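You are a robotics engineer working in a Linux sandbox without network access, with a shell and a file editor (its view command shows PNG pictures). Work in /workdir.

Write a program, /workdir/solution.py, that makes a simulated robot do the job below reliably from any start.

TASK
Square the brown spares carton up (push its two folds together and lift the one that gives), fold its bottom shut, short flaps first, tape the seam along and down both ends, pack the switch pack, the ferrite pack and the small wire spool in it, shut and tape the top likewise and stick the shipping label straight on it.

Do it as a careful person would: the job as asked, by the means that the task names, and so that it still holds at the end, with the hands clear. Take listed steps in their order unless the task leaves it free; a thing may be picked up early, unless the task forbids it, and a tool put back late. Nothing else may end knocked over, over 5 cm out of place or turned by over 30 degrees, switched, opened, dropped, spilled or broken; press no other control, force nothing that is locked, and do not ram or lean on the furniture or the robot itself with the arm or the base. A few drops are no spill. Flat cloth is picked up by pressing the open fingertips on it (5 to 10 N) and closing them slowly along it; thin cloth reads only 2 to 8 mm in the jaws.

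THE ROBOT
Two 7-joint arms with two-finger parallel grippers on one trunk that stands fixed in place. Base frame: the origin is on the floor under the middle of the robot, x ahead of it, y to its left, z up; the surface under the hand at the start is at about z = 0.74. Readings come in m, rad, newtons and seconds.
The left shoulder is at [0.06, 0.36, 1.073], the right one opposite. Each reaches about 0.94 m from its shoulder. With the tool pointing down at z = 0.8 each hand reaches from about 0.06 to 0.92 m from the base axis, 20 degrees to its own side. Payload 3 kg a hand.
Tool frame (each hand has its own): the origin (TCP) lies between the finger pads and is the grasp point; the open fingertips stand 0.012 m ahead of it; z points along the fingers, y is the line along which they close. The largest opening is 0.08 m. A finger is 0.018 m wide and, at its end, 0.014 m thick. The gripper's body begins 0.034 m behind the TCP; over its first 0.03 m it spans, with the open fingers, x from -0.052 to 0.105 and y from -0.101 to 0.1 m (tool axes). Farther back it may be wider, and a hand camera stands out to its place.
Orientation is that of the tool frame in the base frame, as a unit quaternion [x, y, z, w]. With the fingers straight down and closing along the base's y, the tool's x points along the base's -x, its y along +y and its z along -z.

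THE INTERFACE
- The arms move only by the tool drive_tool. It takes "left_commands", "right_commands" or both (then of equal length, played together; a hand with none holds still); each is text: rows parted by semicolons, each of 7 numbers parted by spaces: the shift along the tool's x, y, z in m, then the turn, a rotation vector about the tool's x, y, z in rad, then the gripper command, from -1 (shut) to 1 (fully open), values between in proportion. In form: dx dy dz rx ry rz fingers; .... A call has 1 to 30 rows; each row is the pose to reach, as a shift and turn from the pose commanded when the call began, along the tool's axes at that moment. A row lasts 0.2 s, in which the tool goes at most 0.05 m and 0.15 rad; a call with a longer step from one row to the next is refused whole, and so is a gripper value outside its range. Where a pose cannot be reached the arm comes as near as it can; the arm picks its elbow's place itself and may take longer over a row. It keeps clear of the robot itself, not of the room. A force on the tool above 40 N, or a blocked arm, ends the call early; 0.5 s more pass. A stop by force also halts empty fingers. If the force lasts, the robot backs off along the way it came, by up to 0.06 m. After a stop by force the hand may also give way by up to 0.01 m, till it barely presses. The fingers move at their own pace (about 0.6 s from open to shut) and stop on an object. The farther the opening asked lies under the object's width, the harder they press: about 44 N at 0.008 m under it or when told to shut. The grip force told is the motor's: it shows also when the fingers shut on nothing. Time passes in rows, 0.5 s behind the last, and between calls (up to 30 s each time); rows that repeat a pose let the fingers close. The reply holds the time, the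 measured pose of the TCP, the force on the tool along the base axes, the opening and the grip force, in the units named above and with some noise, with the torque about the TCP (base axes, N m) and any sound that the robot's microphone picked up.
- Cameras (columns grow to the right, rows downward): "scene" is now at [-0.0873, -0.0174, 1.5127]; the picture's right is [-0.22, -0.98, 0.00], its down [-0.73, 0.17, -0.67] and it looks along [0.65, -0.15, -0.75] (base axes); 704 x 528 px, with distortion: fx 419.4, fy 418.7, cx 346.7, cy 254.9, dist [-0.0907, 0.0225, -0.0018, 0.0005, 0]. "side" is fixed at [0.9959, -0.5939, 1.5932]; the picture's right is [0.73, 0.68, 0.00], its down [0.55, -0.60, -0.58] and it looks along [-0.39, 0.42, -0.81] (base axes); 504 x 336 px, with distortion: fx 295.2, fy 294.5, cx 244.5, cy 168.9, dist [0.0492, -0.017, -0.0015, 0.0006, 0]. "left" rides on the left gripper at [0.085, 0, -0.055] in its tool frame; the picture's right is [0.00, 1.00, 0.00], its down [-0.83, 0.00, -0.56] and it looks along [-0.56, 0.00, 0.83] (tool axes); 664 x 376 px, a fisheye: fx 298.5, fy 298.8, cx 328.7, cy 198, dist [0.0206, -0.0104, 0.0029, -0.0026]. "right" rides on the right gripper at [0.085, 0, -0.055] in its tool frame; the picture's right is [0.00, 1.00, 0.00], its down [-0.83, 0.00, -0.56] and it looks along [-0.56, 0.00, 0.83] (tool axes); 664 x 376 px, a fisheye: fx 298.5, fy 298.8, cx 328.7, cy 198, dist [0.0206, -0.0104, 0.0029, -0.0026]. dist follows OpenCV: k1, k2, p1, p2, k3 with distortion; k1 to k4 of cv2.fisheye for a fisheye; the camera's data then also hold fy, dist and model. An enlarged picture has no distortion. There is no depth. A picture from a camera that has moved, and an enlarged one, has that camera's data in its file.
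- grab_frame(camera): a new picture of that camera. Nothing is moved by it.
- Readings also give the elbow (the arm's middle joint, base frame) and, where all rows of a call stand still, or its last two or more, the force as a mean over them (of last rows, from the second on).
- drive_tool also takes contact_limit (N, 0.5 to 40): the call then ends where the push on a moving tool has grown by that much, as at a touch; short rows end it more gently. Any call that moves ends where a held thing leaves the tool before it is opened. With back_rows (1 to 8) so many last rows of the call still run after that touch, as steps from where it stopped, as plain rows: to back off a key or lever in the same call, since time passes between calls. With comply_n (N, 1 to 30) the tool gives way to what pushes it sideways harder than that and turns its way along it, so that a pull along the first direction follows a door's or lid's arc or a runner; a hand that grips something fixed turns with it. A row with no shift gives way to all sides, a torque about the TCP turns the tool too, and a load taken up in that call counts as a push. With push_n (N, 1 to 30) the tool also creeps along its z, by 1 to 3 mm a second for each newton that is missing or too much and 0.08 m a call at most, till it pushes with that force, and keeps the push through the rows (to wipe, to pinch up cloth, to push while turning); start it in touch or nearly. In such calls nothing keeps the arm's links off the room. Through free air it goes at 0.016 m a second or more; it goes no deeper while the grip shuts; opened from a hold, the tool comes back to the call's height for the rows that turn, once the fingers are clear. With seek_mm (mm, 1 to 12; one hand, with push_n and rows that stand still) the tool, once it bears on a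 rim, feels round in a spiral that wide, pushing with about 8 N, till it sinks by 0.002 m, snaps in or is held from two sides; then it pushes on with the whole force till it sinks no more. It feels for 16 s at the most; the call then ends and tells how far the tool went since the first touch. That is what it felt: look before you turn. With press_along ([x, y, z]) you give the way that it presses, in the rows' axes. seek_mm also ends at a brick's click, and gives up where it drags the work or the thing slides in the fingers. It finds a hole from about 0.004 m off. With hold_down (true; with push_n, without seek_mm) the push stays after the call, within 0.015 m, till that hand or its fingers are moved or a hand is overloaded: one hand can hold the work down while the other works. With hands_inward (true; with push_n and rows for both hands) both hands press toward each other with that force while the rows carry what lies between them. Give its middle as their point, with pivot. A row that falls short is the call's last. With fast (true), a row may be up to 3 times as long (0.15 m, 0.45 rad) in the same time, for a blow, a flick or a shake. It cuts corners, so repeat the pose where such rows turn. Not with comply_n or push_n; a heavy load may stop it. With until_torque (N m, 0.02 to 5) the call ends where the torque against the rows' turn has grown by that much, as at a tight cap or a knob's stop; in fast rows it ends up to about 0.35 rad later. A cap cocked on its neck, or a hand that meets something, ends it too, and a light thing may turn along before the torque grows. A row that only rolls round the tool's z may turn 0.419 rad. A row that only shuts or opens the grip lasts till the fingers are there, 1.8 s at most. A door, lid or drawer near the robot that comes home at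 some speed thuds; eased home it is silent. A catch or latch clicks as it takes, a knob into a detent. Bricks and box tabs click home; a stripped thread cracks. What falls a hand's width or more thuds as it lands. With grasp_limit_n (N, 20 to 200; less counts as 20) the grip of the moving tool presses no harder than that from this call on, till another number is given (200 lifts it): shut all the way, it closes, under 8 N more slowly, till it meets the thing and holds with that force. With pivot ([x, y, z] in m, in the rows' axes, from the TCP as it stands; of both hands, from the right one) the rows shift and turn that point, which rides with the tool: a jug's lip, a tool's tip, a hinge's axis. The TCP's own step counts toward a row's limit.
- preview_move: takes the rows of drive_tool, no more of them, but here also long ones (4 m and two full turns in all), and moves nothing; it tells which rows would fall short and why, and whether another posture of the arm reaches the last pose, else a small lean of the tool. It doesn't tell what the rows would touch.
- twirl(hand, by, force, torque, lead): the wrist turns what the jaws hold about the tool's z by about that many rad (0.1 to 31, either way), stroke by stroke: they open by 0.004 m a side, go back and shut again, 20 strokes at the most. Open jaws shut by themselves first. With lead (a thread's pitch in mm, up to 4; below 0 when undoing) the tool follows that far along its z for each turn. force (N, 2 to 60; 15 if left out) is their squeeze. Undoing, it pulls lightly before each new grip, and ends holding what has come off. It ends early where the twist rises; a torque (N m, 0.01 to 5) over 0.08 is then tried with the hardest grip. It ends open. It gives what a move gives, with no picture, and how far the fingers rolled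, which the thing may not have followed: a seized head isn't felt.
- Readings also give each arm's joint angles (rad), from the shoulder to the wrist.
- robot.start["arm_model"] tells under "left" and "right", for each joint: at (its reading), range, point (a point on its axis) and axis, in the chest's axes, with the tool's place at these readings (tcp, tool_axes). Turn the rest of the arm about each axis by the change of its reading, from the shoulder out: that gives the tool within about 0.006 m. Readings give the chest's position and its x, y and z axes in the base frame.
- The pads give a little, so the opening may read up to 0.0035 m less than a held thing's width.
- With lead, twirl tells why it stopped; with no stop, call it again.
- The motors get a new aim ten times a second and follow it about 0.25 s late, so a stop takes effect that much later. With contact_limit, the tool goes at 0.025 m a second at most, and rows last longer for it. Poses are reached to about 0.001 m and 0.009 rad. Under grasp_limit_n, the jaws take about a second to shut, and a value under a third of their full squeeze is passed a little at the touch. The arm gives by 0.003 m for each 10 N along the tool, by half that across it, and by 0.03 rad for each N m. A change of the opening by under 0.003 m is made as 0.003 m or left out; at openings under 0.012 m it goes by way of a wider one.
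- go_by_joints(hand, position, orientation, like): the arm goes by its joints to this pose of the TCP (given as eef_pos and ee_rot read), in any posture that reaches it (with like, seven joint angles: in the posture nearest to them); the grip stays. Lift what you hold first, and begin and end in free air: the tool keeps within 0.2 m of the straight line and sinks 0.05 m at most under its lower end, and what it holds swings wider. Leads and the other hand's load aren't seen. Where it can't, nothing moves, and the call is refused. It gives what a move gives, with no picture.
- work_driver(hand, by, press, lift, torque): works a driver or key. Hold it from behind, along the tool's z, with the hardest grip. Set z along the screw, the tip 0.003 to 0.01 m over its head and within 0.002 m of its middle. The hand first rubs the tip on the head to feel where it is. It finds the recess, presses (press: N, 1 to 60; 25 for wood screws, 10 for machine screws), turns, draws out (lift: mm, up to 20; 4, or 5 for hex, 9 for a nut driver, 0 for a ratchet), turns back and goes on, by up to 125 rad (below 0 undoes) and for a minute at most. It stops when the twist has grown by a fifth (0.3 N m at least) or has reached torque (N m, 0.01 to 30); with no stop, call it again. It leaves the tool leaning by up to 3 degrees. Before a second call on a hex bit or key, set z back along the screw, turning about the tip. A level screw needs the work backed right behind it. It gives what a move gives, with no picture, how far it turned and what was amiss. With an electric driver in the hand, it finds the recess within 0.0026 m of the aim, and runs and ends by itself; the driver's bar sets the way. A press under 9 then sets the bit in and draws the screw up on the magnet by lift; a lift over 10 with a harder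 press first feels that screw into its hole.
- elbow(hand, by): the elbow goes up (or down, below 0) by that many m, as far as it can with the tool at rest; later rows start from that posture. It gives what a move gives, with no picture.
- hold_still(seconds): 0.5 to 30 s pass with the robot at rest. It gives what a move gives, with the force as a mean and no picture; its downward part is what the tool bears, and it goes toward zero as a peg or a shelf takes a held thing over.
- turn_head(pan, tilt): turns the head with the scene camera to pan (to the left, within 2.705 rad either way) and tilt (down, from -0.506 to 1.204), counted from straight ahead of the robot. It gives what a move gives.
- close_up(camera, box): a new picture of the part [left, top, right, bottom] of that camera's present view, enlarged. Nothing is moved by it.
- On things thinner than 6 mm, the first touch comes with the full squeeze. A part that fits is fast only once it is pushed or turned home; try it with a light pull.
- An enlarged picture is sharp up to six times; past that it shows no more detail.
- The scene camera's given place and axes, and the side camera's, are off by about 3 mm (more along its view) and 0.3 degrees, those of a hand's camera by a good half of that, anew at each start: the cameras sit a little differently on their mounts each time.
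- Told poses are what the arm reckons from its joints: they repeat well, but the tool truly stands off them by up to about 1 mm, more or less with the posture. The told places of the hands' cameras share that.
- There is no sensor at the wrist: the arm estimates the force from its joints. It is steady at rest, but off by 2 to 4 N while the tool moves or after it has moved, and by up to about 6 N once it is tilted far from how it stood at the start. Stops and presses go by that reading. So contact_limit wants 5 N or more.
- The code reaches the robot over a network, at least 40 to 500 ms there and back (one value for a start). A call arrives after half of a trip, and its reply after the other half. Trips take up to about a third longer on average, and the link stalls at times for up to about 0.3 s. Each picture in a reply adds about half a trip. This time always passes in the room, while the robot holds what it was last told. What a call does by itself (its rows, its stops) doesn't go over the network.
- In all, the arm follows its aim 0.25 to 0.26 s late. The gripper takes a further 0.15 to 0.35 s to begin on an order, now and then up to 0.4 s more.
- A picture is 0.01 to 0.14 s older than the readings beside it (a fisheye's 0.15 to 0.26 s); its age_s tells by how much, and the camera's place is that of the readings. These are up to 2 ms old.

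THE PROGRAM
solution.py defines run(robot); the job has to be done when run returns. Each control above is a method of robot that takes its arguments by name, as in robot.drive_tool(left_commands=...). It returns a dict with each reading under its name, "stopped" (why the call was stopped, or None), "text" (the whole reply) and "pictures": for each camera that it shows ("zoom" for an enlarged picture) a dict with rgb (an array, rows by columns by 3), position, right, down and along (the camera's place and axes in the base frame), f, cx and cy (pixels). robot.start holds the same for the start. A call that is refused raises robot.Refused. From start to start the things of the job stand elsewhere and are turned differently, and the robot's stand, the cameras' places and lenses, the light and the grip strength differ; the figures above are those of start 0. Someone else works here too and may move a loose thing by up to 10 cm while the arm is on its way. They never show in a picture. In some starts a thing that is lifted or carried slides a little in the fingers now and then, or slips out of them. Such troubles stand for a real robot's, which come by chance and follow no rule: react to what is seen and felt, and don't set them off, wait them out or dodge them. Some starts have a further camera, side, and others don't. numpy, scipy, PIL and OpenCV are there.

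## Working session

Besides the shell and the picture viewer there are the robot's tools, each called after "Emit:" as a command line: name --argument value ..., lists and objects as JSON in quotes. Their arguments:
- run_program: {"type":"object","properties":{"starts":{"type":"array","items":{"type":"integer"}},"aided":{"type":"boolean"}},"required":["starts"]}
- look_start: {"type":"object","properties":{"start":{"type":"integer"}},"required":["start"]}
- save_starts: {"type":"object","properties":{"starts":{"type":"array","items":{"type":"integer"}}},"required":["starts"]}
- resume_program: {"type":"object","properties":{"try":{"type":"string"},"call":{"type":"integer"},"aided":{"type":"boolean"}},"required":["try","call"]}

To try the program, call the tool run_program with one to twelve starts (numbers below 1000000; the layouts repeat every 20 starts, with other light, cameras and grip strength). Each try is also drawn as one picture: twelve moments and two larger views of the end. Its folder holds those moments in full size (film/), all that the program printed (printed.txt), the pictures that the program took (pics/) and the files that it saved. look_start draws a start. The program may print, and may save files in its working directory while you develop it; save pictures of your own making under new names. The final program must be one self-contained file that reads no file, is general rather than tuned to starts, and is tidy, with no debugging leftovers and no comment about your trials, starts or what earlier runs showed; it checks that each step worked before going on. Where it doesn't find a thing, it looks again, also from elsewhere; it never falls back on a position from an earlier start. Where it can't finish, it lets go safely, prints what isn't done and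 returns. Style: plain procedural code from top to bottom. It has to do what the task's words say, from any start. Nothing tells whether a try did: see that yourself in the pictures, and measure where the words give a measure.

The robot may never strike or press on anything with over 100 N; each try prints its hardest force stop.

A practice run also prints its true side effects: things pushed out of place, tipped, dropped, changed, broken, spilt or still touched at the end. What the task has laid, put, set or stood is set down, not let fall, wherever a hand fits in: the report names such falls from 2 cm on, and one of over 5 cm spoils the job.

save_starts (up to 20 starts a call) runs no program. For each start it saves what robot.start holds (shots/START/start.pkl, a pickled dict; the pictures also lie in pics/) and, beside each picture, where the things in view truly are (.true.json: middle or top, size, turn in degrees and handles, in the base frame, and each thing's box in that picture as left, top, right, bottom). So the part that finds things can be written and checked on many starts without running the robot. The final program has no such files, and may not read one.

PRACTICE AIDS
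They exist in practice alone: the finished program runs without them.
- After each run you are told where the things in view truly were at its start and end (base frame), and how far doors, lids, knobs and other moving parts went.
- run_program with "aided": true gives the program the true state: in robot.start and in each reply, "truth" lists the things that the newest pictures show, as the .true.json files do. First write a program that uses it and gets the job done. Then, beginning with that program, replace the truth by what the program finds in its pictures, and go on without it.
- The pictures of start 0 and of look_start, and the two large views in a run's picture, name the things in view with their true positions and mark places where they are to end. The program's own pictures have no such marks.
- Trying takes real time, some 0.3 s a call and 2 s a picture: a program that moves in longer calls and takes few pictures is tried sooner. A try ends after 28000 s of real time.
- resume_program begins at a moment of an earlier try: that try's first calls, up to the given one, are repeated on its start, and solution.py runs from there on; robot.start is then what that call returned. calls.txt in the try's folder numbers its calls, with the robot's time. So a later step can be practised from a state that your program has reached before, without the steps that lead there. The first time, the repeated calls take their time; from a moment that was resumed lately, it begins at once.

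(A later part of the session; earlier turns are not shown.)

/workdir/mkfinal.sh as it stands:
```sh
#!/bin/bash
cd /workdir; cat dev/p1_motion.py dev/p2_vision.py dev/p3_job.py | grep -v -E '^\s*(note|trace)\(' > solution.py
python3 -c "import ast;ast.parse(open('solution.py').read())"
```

```bash
cd /workdir; ./mkfinal.sh; wc -l solution.py; grep -nE 'note\(|trace\(|D\[' solution.py | head; mkdir -p dev/old/v097; cp dev/p1_motion.py dev/p2_vision.py dev/p3_job.py solution.py dev/old/v097/; python3 -c "import ast;ast.parse(open('solution.py').read())"
```

```text
1606 solution.py
```

```bash
cd /workdir; sed -n 1,420p solution.py
```

```text
"""Sets up, tapes, packs, closes and labels the brown spares carton with two arms.

A pose is a pair of a point and a matrix of axes, both in the base frame. Lengths are in metres, and angles
other than those of the joints in degrees. The steps of the job are listed at the end of the file.
"""
import itertools

import cv2
import numpy as np
from scipy.spatial.transform import Rotation

X, Y, Z = np.eye(3)
HANDS = ('left', 'right')
SIDE = {'left': 1, 'right': -1}
OTHER = {'left': 'right', 'right': 'left'}
TABLE = 0.74

# The carton, from hinge to hinge; its rim stands high while it rests on its top flaps.
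HALF_LENGTH, HALF_WIDTH, FLAP, SKIN = 0.1117, 0.0767, 0.075, 0.00175
HIGH_RIM, LOW_RIM, TALL = 0.167, 0.091, 0.169

state = {}  # the robot, its last reply, and what each hand was last told
room = {}   # where the things of the job were last seen
lies = {}   # and in which of their forms they lay
box = {}    # the carton's foot point, axes (x along the seam) and rim height


# ---------------------------------------------------------------- geometry

def vec(*values):
    return np.array(values, float)


def unit(v):
    return np.asarray(v, float) / np.linalg.norm(v)


def rot(axis, degrees):
    return Rotation.from_rotvec(unit(axis) * np.radians(degrees)).as_matrix()


def sincos(degrees):
    return np.sin(np.radians(degrees)), np.cos(np.radians(degrees))


def bearing(v):
    return np.degrees(np.arctan2(v[1], v[0]))


def wrap(angle, period=360):
    return (angle + period / 2) % period - period / 2


def tool(fingers, closing):
    z = unit(fingers)
    y = unit(closing - z * (closing @ z))
    return np.stack([np.cross(y, z), y, z], 1)


def lean(camera_side, degrees=0, toward=None):
    """Fingers down with the camera on the given side; the wrist then leans toward a level direction."""
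    toward = camera_side if toward is None else toward
    return rot(np.cross(Z, toward), degrees) @ tool(-Z, np.cross(-Z, camera_side))


def turn_between(a, b):
    return cv2.Rodrigues(a.T @ b)[0].ravel()


def mix(a, b, share):
    return a[0] + (b[0] - a[0]) * share, a[1] @ cv2.Rodrigues(turn_between(a[1], b[1]) * share)[0]


def shifted(pose, by):
    return pose[0] + by, pose[1]


def up(pose, by):
    return shifted(pose, by * Z)


def back(pose, by):
    return shifted(pose, -by * pose[1][:, 2])


def on_box(*point):
    return box['foot'] + box['axes'] @ vec(*point)


def placed(pose):
    return on_box(*pose[0]), box['axes'] @ pose[1]


# ---------------------------------------------------------------- moving the hands

def check(holds, trouble):
    if not holds:
        raise RuntimeError(trouble)


def call(name, **arguments):
    try:
        reply = getattr(state['robot'], name)(**arguments)
    except state['robot'].Refused as refusal:
        raise RuntimeError('a move was refused (%s)' % refusal)
    if 'left_eef_pos' in reply:
        state['reply'] = reply
    return reply


def reading(hand, name):
    return np.array(state['reply'][hand + '_' + name])


def pose_of(hand):
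    return reading(hand, 'eef_pos'), Rotation.from_quat(reading(hand, 'ee_rot')).as_matrix()


def force(hand):
    return reading(hand, 'ft_force')


def aim(hand):
    return state['aim'][hand]


def play(paths, grips=None, slack=0.008, **options):
    """Drives the hands through their poses, one row a pose."""
    state['grip'].update(grips or {})
    count = max(len(path) for path in paths.values())
    for first in range(0, count, 30):
        commands, ends = {}, {}
        for hand, path in paths.items():
            rows = (path + path[-1:] * count)[first:min(count, first + 30)]
            origin, axes = aim(hand)
            commands[hand + '_commands'] = ';'.join(
                ' '.join('%.5f' % v for v in [*axes.T @ (p - origin), *turn_between(axes, r), state['grip'][hand]])
                for p, r in rows)
            ends[hand] = rows[-1]
        reply = call('drive_tool', **commands, **options)
        state['aim'].update(ends)
        state['heard'] += ''.join(line for line in reply['text'].split('\n') if 'heard' in line)
        missed = max(np.linalg.norm(aim(hand)[0] - pose_of(hand)[0]) for hand in paths)
        if reply['stopped'] or ('out of reach' in reply['text'] and missed > slack):
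            state['aim'].update({hand: pose_of(hand) for hand in HANDS})
            if reply['stopped'] and 'contact_limit' in options and 'left the tool' not in reply['stopped']:
                return reply
            raise RuntimeError('a move ended early (%s)' % (reply['stopped'] or 'out of reach'))
    for hand in paths:
        (point, axes), free = pose_of(hand), np.linalg.norm(force(hand)) < 5.5
        if free and np.linalg.norm(turn_between(aim(hand)[1], axes)) > 0.03:
            state['aim'][hand] = point, axes
        elif 'push_n' in options or (free and np.linalg.norm(aim(hand)[0] - point) > 0.0025):
            state['aim'][hand] = point, aim(hand)[1]
    return reply


def legs(goals, step, turn):
    """The hands' ways with equally many poses each, and the number of steps that each leg takes."""
    count = max(len(way) for way in goals.values())
    ways = {hand: way + way[-1:] * (count - len(way)) for hand, way in goals.items()}
    steps = [max(max(np.linalg.norm(way[i + 1][0] - way[i][0]) / step,
                     np.linalg.norm(turn_between(way[i][1], way[i + 1][1])) / turn, 1e-6) for way in ways.values())
             for i in range(count - 1)]
    return ways, np.array(steps)


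def go(goals, grips=None, step=0.045, **options):
    """Moves the hands together through their lists of poses, easing in and out."""
    ways, steps = legs({hand: [aim(hand)] + way for hand, way in goals.items()}, step, 0.14 * min(1, step / 0.02) ** 0.5)
    ends = np.r_[0, np.cumsum(steps)]
    pace = [0.5] + [1.0] * max(0, int(np.ceil(ends[-1] - 1.2))) + [0.5, 0.2]
    marks = np.cumsum(pace) / sum(pace) * ends[-1]
    leg = np.clip(np.searchsorted(ends, marks) - 1, 0, len(steps) - 1)
    return play({hand: [mix(way[i], way[i + 1], (mark - ends[i]) / steps[i]) for i, mark in zip(leg, marks)]
                 for hand, way in ways.items()}, grips, **options)


def move(hand, *poses, grip=None, **options):
    return go({hand: list(poses)}, None if grip is None else {hand: grip}, **options)


def set_grips(grips, **options):
    return play({hand: [aim(hand)] * 2 for hand in grips}, grips, **options)


def downward(hand):
    return [float(v) for v in aim(hand)[1].T @ -Z]


def bear_down(hand, newtons):
    """The hand presses down where it is, and keeps pressing till it is next moved."""
    play({hand: [aim(hand)] * 8}, push_n=newtons, press_along=downward(hand), hold_down=True)


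def come_to(hand, pose):
    """Goes the last bit of the way to a thing gently; nothing may be met on it."""
    move(hand, pose, contact_limit=12)
    check(np.linalg.norm(pose_of(hand)[0] - pose[0]) < 0.005, 'the %s hand has met something' % hand)


def take_hold(hand, name, least, most, newtons=200):
    set_grips({hand: -1}, grasp_limit_n=newtons)
    check(least < reading(hand, 'width') < most, 'the %s is not in the jaws' % name)
    state['held'] = {hand: (name, aim(hand), reading(hand, 'width'))}


def release(hand, opening):
    state['held'].pop(hand, None)
    set_grips({hand: opening})


# ---------------------------------------------------------------- choosing the arms' postures

# Each link's length, offset and twist (modified Denavit-Hartenberg), and its shape as rods with a radius.
LINKS = [(0, 0.333, 0), (0, 0, -1), (0, 0.316, 1), (0.0825, 0, 1), (-0.0825, 0.384, -1), (0, 0, 1), (0.088, 0, 1)]
SENSE = {'left': vec(-1, 1, -1, -1, -1, -1, -1), 'right': vec(1, 1, 1, -1, 1, -1, 1)}
RODS = [(0, (0, 0, -.2), (0, 0, -.05), .075), (1, (0, 0, -.06), (0, 0, .06), .075),
        (2, (0, 0, -.22), (0, 0, -.07), .06), (3, (0, 0, -.06), (0, 0, .06), .06), (4, (0, 0, -.31), (0, 0, -.21), .06),
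        (4, (0, .08, -.2), (0, .08, -.06), .028), (4, (0, .04, 0), (0, .08, 0), .048), (5, (0, 0, -.03), (0, 0, .012), .048),
        (6, (0, 0, -.04), (0, 0, .07), .044), (7, (0, -.08, -.07), (0, .08, -.07), .028),
        (7, (-.036, 0, -.068), (.094, 0, -.07), .018)]
BALLS = np.array([(link, *p, radius) for link, a, b, radius in RODS
                  for p in np.linspace(a, b, 2 + int(np.linalg.norm(np.subtract(a, b)) / 0.04))])


def link_frames(hand, angles):
    """The frames of the seven links and of the tool, for each row of joint angles."""
    angles = angles * SENSE[hand] + vec(0, 0, 0, 0, 0, np.pi, -SIDE[hand] * np.pi / 4)
    frame, frames = np.eye(4), []
    frame[:3, 3] = 0.06, 0.36 * SIDE[hand], 0.74
    for (length, offset, twist), angle in zip(LINKS, angles.T):
        c, s, level = np.cos(angle), np.sin(angle), 1 - abs(twist)
        link = np.zeros((len(angle), 4, 4))
        link[:, 0, 0], link[:, 0, 1], link[:, 1, 0], link[:, 1, 1] = c, -s, s * level, c * level
        link[:, 2, 0], link[:, 2, 1] = s * twist, c * twist
        link[:, :3, 2], link[:, :, 3] = (0, -twist, level), (length, -offset * twist, offset * level, 1)
        frame = frame @ link
        frames.append(frame)
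    flange = np.eye(4)
    flange[:3, :3], flange[2, 3] = rot(Z, -135 * SIDE[hand]), 0.207
    return np.stack(frames + [frame @ flange], 1)


def reach(hand, angles, pose, rounds):
    """Takes each posture to the pose by the least joint motion, as the arm does; also gives the miss."""
    for _ in range(rounds):
        frames = link_frames(hand, angles)
        tcp = frames[:, 7, :3, 3]
        miss = np.c_[pose[0] - tcp, Rotation.from_matrix(pose[1] @ frames[:, 7, :3, :3].transpose(0, 2, 1)).as_rotvec()]
        axes = frames[:, :7, :3, 2] * SENSE[hand][:, None]
        gain = np.concatenate([np.cross(axes, tcp[:, None] - frames[:, :7, :3, 3]), axes], 2)
        change = (gain @ np.linalg.solve(gain.transpose(0, 2, 1) @ gain + 1e-4 * np.eye(6), miss[..., None]))[..., 0]
        angles = angles + change * np.minimum(1, 0.4 / (abs(change).max(1, keepdims=True) + 1e-9))
    return angles, np.linalg.norm(miss[:, :3], axis=1)


def arm_balls(hand, angles):
    frames = link_frames(hand, angles)[:, BALLS[:, 0].astype(int)]
    return (frames[..., :3, :3] @ BALLS[:, 1:4, None])[..., 0] + frames[..., :3, 3]


def room_gap(points):
    """How far the points lie from the things on the table, the carton and the instruction board."""
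    local = (points - box['foot']) @ box['axes']
    carton = np.linalg.norm(np.maximum(abs(local) - vec(0.12, 0.12, box['top']), 0), axis=-1)
    board = (room['back'] - points[..., 0]) * 0.94 + (points[..., 2] - TABLE) * 0.34
    return np.minimum(np.minimum(points[..., 2] - TABLE - 0.05, carton), np.maximum(board, points[..., 2] - TABLE - 0.27))


def lack(value, wanted):
    return (np.maximum(0, wanted - value) / wanted) ** 2


def follow(hand, angles, way):
    """Follows the way from each posture; gives the postures on it and a cost for all that gets tight."""
    limits = state['limits']
    trail, cost = [], np.zeros((5, len(angles)))
    for pose in way:
        before = angles
        angles, miss = reach(hand, angles, pose, 3)
        margin = np.minimum(angles - limits[:, 0], limits[:, 1] - angles).min(1)
        links = abs(BALLS[:, 0] - 3.5) < 2
        gap = (room_gap(arm_balls(hand, angles)[:, links]) - BALLS[links, 4]).min(1)
        awkward = 0.3 * lack(angles[:, 5] + 0.5, 0.8) + lack(angles[:, 3] - 0.47, 0.5) + lack(2.9 - abs(angles[:, 0]), 1)
        cost = np.maximum(cost, [lack(margin, 0.3) + 4 * lack(margin, 0.15), lack(gap, 0.04), awkward,
                                 lack(0.9 - abs(angles - before).max(1), 0.6), np.minimum(miss / 0.002, 10) ** 2])
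        trail.append(angles)
    return np.array(trail), cost.sum(0)


def postures(hand, pose):
    """The arm's different postures that reach the pose."""
    seeds = np.array([(-0.8 * roll, 0.2, roll, 2.2, twist, 0.9, spin)
                      for roll in np.linspace(-1.8, 1.8, 10) for twist in (-1.3, 0, 1.3) for spin in (-2.6, -0.8, 1.0)])
    angles, miss = reach(hand, seeds, pose, 25)
    limits, found = state['limits'], []
    angles[:, 6] = wrap(angles[:, 6] - limits[6].mean(), 2 * np.pi) + limits[6].mean()
    for q in angles[(miss < 0.001) & (np.minimum(angles - limits[:, 0], limits[:, 1] - angles).min(1) > 0.1)]:
        if all(abs(q - other).max() > 0.15 for other in found) and all(abs(q - other).max() > 0.3 for other in state['shunned']):
            found.append(q)
    return np.array(found).reshape(-1, 7)


def dense(goals):
    ways, steps = legs(goals, 0.05, 0.2)
    return {hand: way[:1] + [mix(a, b, share) for a, b, n in zip(way, way[1:], np.ceil(steps).astype(int))
                             for share in np.arange(1, n + 1) / n] for hand, way in ways.items()}


def aloft(pose):
    """The pose raised so that the whole hand clears the carton."""
    low = min((pose[1] @ vec(*p))[2] for p in [(0, 0, .012), (.11, 0, -.055), (-.052, 0, -.05), (0, .1, -.034), (0, -.1, -.034)])
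    return up(pose, max(0, TABLE + max(box['top'], 0.1) + 0.02 - low - pose[0][2]))


def parked(hand, axes):
    return vec(0.45, 0.36 * SIDE[hand] - 0.06, 1.17), axes


def lookout(hand, *point):
    """A pose from which the hand's camera looks in on the carton, drawn toward the shoulder where that is far."""
    point, axes = placed((vec(*point), lean(SIDE[hand] * Y)))
    away = point - vec(0.06, 0.36 * SIDE[hand], point[2])
    return point - unit(away) * max(0, np.linalg.norm(away) - 0.68), axes


def crossing(hand, start, goal, paired):
    """The way over the top; hands that go together turn while they are well apart."""
    start, goal = aloft(start), aloft(goal)
    apart = [shifted(pose, max(0, 0.17 - SIDE[hand] * (pose[0] - box['foot'])[1]) * SIDE[hand] * Y) for pose in (start, goal)]
    return [start] + (apart if paired else []) + [goal]


def plan(goals, alone=False):
    """The least cost of following the ways, and for each hand the posture to begin from (None: as it stands)."""
    work, options = dense(goals), {}
    for hand in HANDS:
        now = reading(hand, 'joint angles')[None]
        if hand not in goals:
            options[hand] = [(0, None, now)]
            continue
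        entry, rest = work[hand][0], parked(hand, work[hand][0][1])
        options[hand] = []
        for angles, start in ((now, aim(hand)), (postures(hand, rest), rest)):
            if len(angles):
                lead = dense({hand: [start] + crossing(hand, start, entry, len(goals) > 1) + [entry]})[hand]
                trail, cost = follow(hand, angles, lead + work[hand])
                cost += 0.02 * abs(trail[-1, :, 2]) + (0 if angles is now else 0.1)
                options[hand] += [(cost[i], None if angles is now else angles[i], trail[-len(work[hand]):, i])
                                  for i in np.argsort(cost)[:10]]
    balls = {hand: [arm_balls(hand, trail[::2]) for _, _, trail in options[hand]] for hand in HANDS}
    best = (np.inf, {})
    for (left, a), (right, b) in itertools.product(*(zip(options[hand], balls[hand]) for hand in HANDS)):
        if left[0] + right[0] < best[0]:
            gaps = np.linalg.norm(a[:, :, None] - b[:, None], axis=-1) - BALLS[:, 4] - BALLS[:, 4, None]
            cost = left[0] + right[0] + (0 if alone else 2 * lack(gaps.min(), 0.05))
            if cost < best[0]:
                best = cost, {'left': left[1], 'right': right[1]}
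    return best


def easiest(goals_for, choices):
    """The first choice whose ways the arms follow with ease, or else the best of them."""
    costs = {}
    for choice in choices:
        costs[choice] = plan(goals_for(*choice))[0]
        if costs[choice] < 0.5:
            break
    return min(costs, key=costs.get)


def by_joints(hand, pose, like):
    call('go_by_joints', hand=hand, position=[float(v) for v in pose[0]], like=[float(v) for v in like],
         orientation=[float(v) for v in Rotation.from_matrix(pose[1]).as_quat()])
    state['aim'][hand] = pose


def rise(hands):
    """Takes the hands straight up till they clear the carton, and on toward their own sides."""
    go({hand: [aloft(aim(hand)), mix(aloft(aim(hand)), parked(hand, aim(hand)[1]), 0.7)] for hand in hands}, slack=1)


def bring(goals, grips=None):
    """Brings the hands over the top to the first pose of their ways, in postures that suit the whole ways."""
    for _ in range(3):
        starts = {hand: like for hand, like in plan(goals)[1].items() if like is not None}
        if starts:
            rise(goals)
        for hand, like in starts.items():
            by_joints(hand, parked(hand, goals[hand][0][1]), like)
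        missed = [like for hand, like in starts.items() if abs(reading(hand, 'joint angles') - like).max() > 0.3]
        state['shunned'] += missed
        if not missed:
            break
    go({hand: crossing(hand, aim(hand), way[0], len(goals) > 1) + way[:1] for hand, way in goals.items()}, grips, slack=0.03)


def clear_away(*hands):
    """Takes free hands up and out to their sides, where they hide and hinder nothing."""
    for hand in hands:
        aside = vec(0.4, 0.6 * SIDE[hand], 1.15), lean(-X)
        if np.linalg.norm(aim(hand)[0] - aside[0]) > 0.02:
            rise([hand])
            by_joints(hand, aside, [-0.6, -0.45, 0.0, 2.32, 0.0, 1.27, -0.6])


# ---------------------------------------------------------------- seeing
#
# A thing is a set of slabs (a centre and three half edges each) that follow from its values: x, y, turn, and
# for the carton its shear and flap angles. It is found by laying its outline on the colour edges in pictures.

BROWN, RED, BLUE, WHITE = vec(1, 0, -1), vec(0.7, -1.4, 0.7), vec(-1, 0, 1), vec(0.4, 0.4, 0.4)


def pixels(picture, points):
    """The columns and rows in which the points show; far outside for points out of view."""
    x, y, z = np.moveaxis((points - picture['position']) @ np.array([picture[k] for k in ('right', 'down', 'along')]).T, -1, 0)
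    off = np.hypot(x, y) + 1e-9
    angle, k = np.arctan2(off, z), picture['dist']
```

Emit:
run_program --starts '[203,208,216,219,200,201,206,207,210,213,215,218]'

```text
start 203: the program ran to its end; ended at 933 s after 427 calls; force stops 0; side effects: none; picture: runs/097_start203/film.png
truly, at the start (base frame, m): brown spares carton middle [0.474, -0.203, 0.742], turned -86.0 degrees; switch pack middle [0.352, -0.005, 0.757], turned -147.0 degrees; brown spares carton inside top [0.435, -0.206, 0.818], turned -86.0 degrees; ferrite pack middle [0.478, 0.002, 0.756], turned 39.0 degrees; small wire spool middle [0.45, 0.143, 0.756], turned 59.0 degrees; shipping label middle [0.589, 0.163, 0.815], turned -83.0 degrees; label feeder middle [0.622, 0.167, 0.777], turned -83.0 degrees; brown spares carton back wall middle [0.485, -0.353, 0.751], turned to 178.0 degrees (shut 90.0, open 0.0); brown spares carton back top flap middle [0.569, -0.347, 0.751], turned to 0.0 degrees (shut 90.0, open 0.0); brown spares carton back bottom flap middle [0.402, -0.359, 0.751], turned to 0.0 degrees (shut 90.0, open 0.0); brown spares carton right bottom flap middle [0.408, -0.394, 0.744], turned to -0.0 degrees (shut 90.0, open 0.0); brown spares carton front top flap middle [0.558, -0.197, 0.742], turned to 0.0 degrees (shut 90.0, open 0.0); brown spares carton left wall middle [0.471, -0.168, 0.748], turned to 2.0 degrees (shut 90.0, open 0.0); brown spares carton left top flap middle [0.551, -0.162, 0.748], turned to 0.0 degrees (shut 90.0, open 0.0); brown spares carton front bottom flap middle [0.39, -0.209, 0.742], turned to 0.0 degrees (shut 90.0, open 0.0); brown spares carton left bottom flap middle [0.392, -0.174, 0.748], turned to 0.0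 degrees (shut 90.0, open 0.0)
truly, at the end (base frame, m): brown spares carton middle [0.536, -0.345, 0.787], turned -155.0 degrees; switch pack middle [0.548, -0.258, 0.764], turned 25.0 degrees; brown spares carton inside top [0.503, -0.275, 0.748], turned -155.0 degrees; ferrite pack middle [0.457, -0.3, 0.763], turned 25.0 degrees; small wire spool middle [0.55, -0.257, 0.797], turned 144.0 degrees; shipping label middle [0.484, -0.241, 0.835], turned -65.0 degrees; red tape gun middle [0.485, -0.598, 0.769], turned -14.0 degrees; brown spares carton right top flap middle [0.433, -0.306, 0.829], turned to 89.9 degrees (shut 90.0, open 0.0); brown spares carton front top flap middle [0.519, -0.31, 0.833], turned to 90.2 degrees (shut 90.0, open 0.0)
truly, parts that move: brown spares carton back wall turns from 90 (shut) to 0 (open) degrees: 178 at the start, 45 to 178 on the way, 92.4 at the end; brown spares carton back top flap turns from 90 (shut) to 0 (open) degrees: 0 at the start, -103.6 to 90.3 on the way, 90.2 at the end; brown spares carton back bottom flap turns from 90 (shut) to 0 (open) degrees: 0 at the start, -102 to 90.3 on the way, 90 at the end; brown spares carton right bottom flap turns from 90 (shut) to 0 (open) degrees: -0 at the start, -0 to 90 on the way, 89.7 at the end; brown spares carton front top flap turns from 90 (shut) to 0 (open) degrees: 0 at the start, -106.5 to 90.3 on the way, 90.2 at the end; brown spares carton left wall turns from 90 (shut) to 0 (open) degrees: 2 at the start, 2 to 135 on the way, 87.6 at the end; brown spares carton left top flap turns from 90 (shut) to 0 (open) degrees: 0 at the start, -1.9 to 92.4 on the way, 89.9 at the end; brown spares carton front bottom flap turns from 90 (shut) to 0 (open) degrees: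 0 at the start, -104.1 to 90.3 on the way, 90 at the end
Trouble: a move was refused (it found no way there; nothing moved).

start 208: the program ran to its end; ended at 999 s after 439 calls; force stops 0; side effects: none; picture: runs/097_start208/film.png
truly, at the start (base frame, m): brown spares carton middle [0.452, -0.062, 0.742], turned -71.0 degrees; switch pack middle [0.337, 0.142, 0.757], turned -177.0 degrees; brown spares carton inside top [0.415, -0.075, 0.818], turned -71.0 degrees; ferrite pack middle [0.47, 0.241, 0.756], turned -9.0 degrees; small wire spool middle [0.416, 0.338, 0.756], turned 71.0 degrees; shipping label middle [0.593, 0.261, 0.815], turned -102.0 degrees; brown spares carton back top flap middle [0.58, -0.177, 0.751], turned to 0.0 degrees (shut 90.0, open 0.0); carton leaflet middle [0.838, -0.017, 0.873], turned -89.0 degrees; label feeder middle [0.625, 0.255, 0.777], turned -102.0 degrees; brown spares carton back wall middle [0.501, -0.204, 0.751], turned to 178.0 degrees (shut 90.0, open 0.0); brown spares carton front top flap middle [0.531, -0.035, 0.742], turned to 0.0 degrees (shut 90.0, open 0.0); brown spares carton left top flap middle [0.516, -0.003, 0.748], turned to 0.0 degrees (shut 90.0, open 0.0); brown spares carton back bottom flap middle [0.422, -0.231, 0.751], turned to 0.0 degrees (shut 90.0, open 0.0); brown spares carton left wall middle [0.441, -0.029, 0.748], turned to 2.0 degrees (shut 90.0, open 0.0); red tape gun middle [0.48, -0.425, 0.769], turned 17.0 degrees; brown spares carton front bottom flap middle [0.373, -0.09, 0.742], turned to 0.0 degrees (shut 90.0, open 0.0)
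truly, at the end (base frame, m): brown spares carton middle [0.528, -0.196, 0.787], turned -149.0 degrees; switch pack middle [0.532, -0.107, 0.764], turned -150.0 degrees; brown spares carton inside top [0.488, -0.13, 0.748], turned -149.0 degrees; ferrite pack middle [0.447, -0.157, 0.763], turned -150.0 degrees; small wire spool middle [0.533, -0.107, 0.797], turned -138.0 degrees; shipping label middle [0.465, -0.096, 0.835], turned -59.0 degrees; red tape gun middle [0.487, -0.427, 0.769], turned 19.0 degrees
truly, parts that move: brown spares carton back top flap turns from 90 (shut) to 0 (open) degrees: 0 at the start, -104.8 to 90.3 on the way, 90.2 at the end; brown spares carton back wall turns from 90 (shut) to 0 (open) degrees: 178 at the start, 45 to 178 on the way, 91.9 at the end; brown spares carton front top flap turns from 90 (shut) to 0 (open) degrees: 0 at the start, -105.4 to 90.3 on the way, 90.2 at the end; brown spares carton left top flap turns from 90 (shut) to 0 (open) degrees: 0 at the start, -1.6 to 91.4 on the way, 89.9 at the end; brown spares carton back bottom flap turns from 90 (shut) to 0 (open) degrees: 0 at the start, -103.1 to 90.3 on the way, 90 at the end; brown spares carton left wall turns from 90 (shut) to 0 (open) degrees: 2 at the start, 2 to 135 on the way, 88.1 at the end; brown spares carton front bottom flap turns from 90 (shut) to 0 (open) degrees: 0 at the start, -103.7 to 90.3 on the way, 90 at the end; brown spares carton left bottom flap turns from 90 (shut) to 0 (open) degrees: 0 at the start, 0 to 90.4 on the way, 89.7 at the end

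start 216: the program ran to its end; ended at 838 s after 400 calls; force stops 0; side effects: none; picture: runs/097_start216/film.png
truly, at the start (base frame, m): brown spares carton middle [0.479, -0.062, 0.742], turned -93.0 degrees; switch pack middle [0.417, 0.214, 0.757], turned -89.0 degrees; brown spares carton inside top [0.44, -0.06, 0.818], turned -93.0 degrees; ferrite pack middle [0.513, 0.177, 0.756], turned -108.0 degrees; small wire spool middle [0.454, 0.323, 0.756], turned 88.0 degrees; shipping label middle [0.605, 0.289, 0.815], turned -95.0 degrees; label feeder middle [0.638, 0.286, 0.777], turned -95.0 degrees; brown spares carton front top flap middle [0.563, -0.066, 0.742], turned to 0.0 degrees (shut 90.0, open 0.0); brown spares carton left top flap middle [0.561, -0.031, 0.748], turned to 0.0 degrees (shut 90.0, open 0.0); brown spares carton back top flap middle [0.555, -0.216, 0.751], turned to 0.0 degrees (shut 90.0, open 0.0); brown spares carton left wall middle [0.481, -0.027, 0.748], turned to 2.0 degrees (shut 90.0, open 0.0); brown spares carton back wall middle [0.472, -0.211, 0.751], turned to 178.0 degrees (shut 90.0, open 0.0); brown spares carton right top flap middle [0.55, -0.251, 0.744], turned to -0.0 degrees (shut 90.0, open 0.0); brown spares carton right wall middle [0.47, -0.247, 0.744], turned to 2.0 degrees (shut 90.0, open 0.0); brown spares carton left bottom flap middle [0.401, -0.022, 0.748], turned to 0.0 degrees (shut 90.0, open 0.0); brown spares carton front bottom flap middle [0.396, -0.057, 0.742], turned to 0.0 degrees (shut 90.0, open 0.0)
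truly, at the end (base frame, m): brown spares carton middle [0.547, -0.191, 0.787], turned -150.0 degrees; switch pack middle [0.554, -0.101, 0.764], turned 30.0 degrees; brown spares carton inside top [0.509, -0.124, 0.748], turned -150.0 degrees; ferrite pack middle [0.465, -0.151, 0.763], turned -151.0 degrees; small wire spool middle [0.554, -0.101, 0.797], turned 117.0 degrees; shipping label middle [0.487, -0.092, 0.835], turned -60.0 degrees; red tape gun middle [0.55, -0.45, 0.769], turned 15.0 degrees
truly, parts that move: brown spares carton front top flap turns from 90 (shut) to 0 (open) degrees: 0 at the start, -104.9 to 90.3 on the way, 90.2 at the end; brown spares carton left top flap turns from 90 (shut) to 0 (open) degrees: 0 at the start, -2 to 90.7 on the way, 89.8 at the end; brown spares carton back top flap turns from 90 (shut) to 0 (open) degrees: 0 at the start, -104.1 to 90.3 on the way, 90.2 at the end; brown spares carton left wall turns from 90 (shut) to 0 (open) degrees: 2 at the start, 2 to 135 on the way, 88.4 at the end; brown spares carton back wall turns from 90 (shut) to 0 (open) degrees: 178 at the start, 45 to 178 on the way, 91.6 at the end; brown spares carton right top flap turns from 90 (shut) to 0 (open) degrees: -0 at the start, -0 to 91.4 on the way, 89.8 at the end; brown spares carton right wall turns from 90 (shut) to 0 (open) degrees: 2 at the start, 2 to 135 on the way, 88.4 at the end; brown spares carton left bottom flap turns from 90 (shut) to 0 (open) degrees: 0 at the start, 0 to 90 on the way, 89.7 at the end

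start 219: the program ran to its end; ended at 880 s after 417 calls; force stops 0; side effects: none; picture: runs/097_start219/film.png
truly, at the start (base frame, m): brown spares carton middle [0.477, -0.218, 0.742], turned -94.0 degrees; switch pack middle [0.37, 0.073, 0.757], turned 57.0 degrees; brown spares carton inside top [0.437, -0.216, 0.818], turned -94.0 degrees; ferrite pack middle [0.481, 0.042, 0.756], turned -93.0 degrees; small wire spool middle [0.435, 0.227, 0.756], turned 84.0 degrees; shipping label middle [0.571, 0.181, 0.815], turned -84.0 degrees; label feeder middle [0.603, 0.184, 0.777], turned -84.0 degrees; brown spares carton left top flap middle [0.559, -0.188, 0.748], turned to 0.0 degrees (shut 90.0, open 0.0); brown spares carton front top flap middle [0.56, -0.224, 0.742], turned to 0.0 degrees (shut 90.0, open 0.0); brown spares carton back top flap middle [0.551, -0.373, 0.751], turned to 0.0 degrees (shut 90.0, open 0.0); brown spares carton left wall middle [0.479, -0.183, 0.748], turned to 2.0 degrees (shut 90.0, open 0.0); brown spares carton back wall middle [0.467, -0.368, 0.751], turned to 178.0 degrees (shut 90.0, open 0.0); brown spares carton right top flap middle [0.545, -0.408, 0.744], turned to -0.0 degrees (shut 90.0, open 0.0); carton leaflet middle [0.835, -0.138, 0.873], turned -94.0 degrees; brown spares carton right wall middle [0.465, -0.403, 0.744], turned to 2.0 degrees (shut 90.0, open 0.0); brown spares carton left bottom flap middle [0.399, -0.178, 0.748], turned to 0.0 degrees (shut 90.0, open 0.0)
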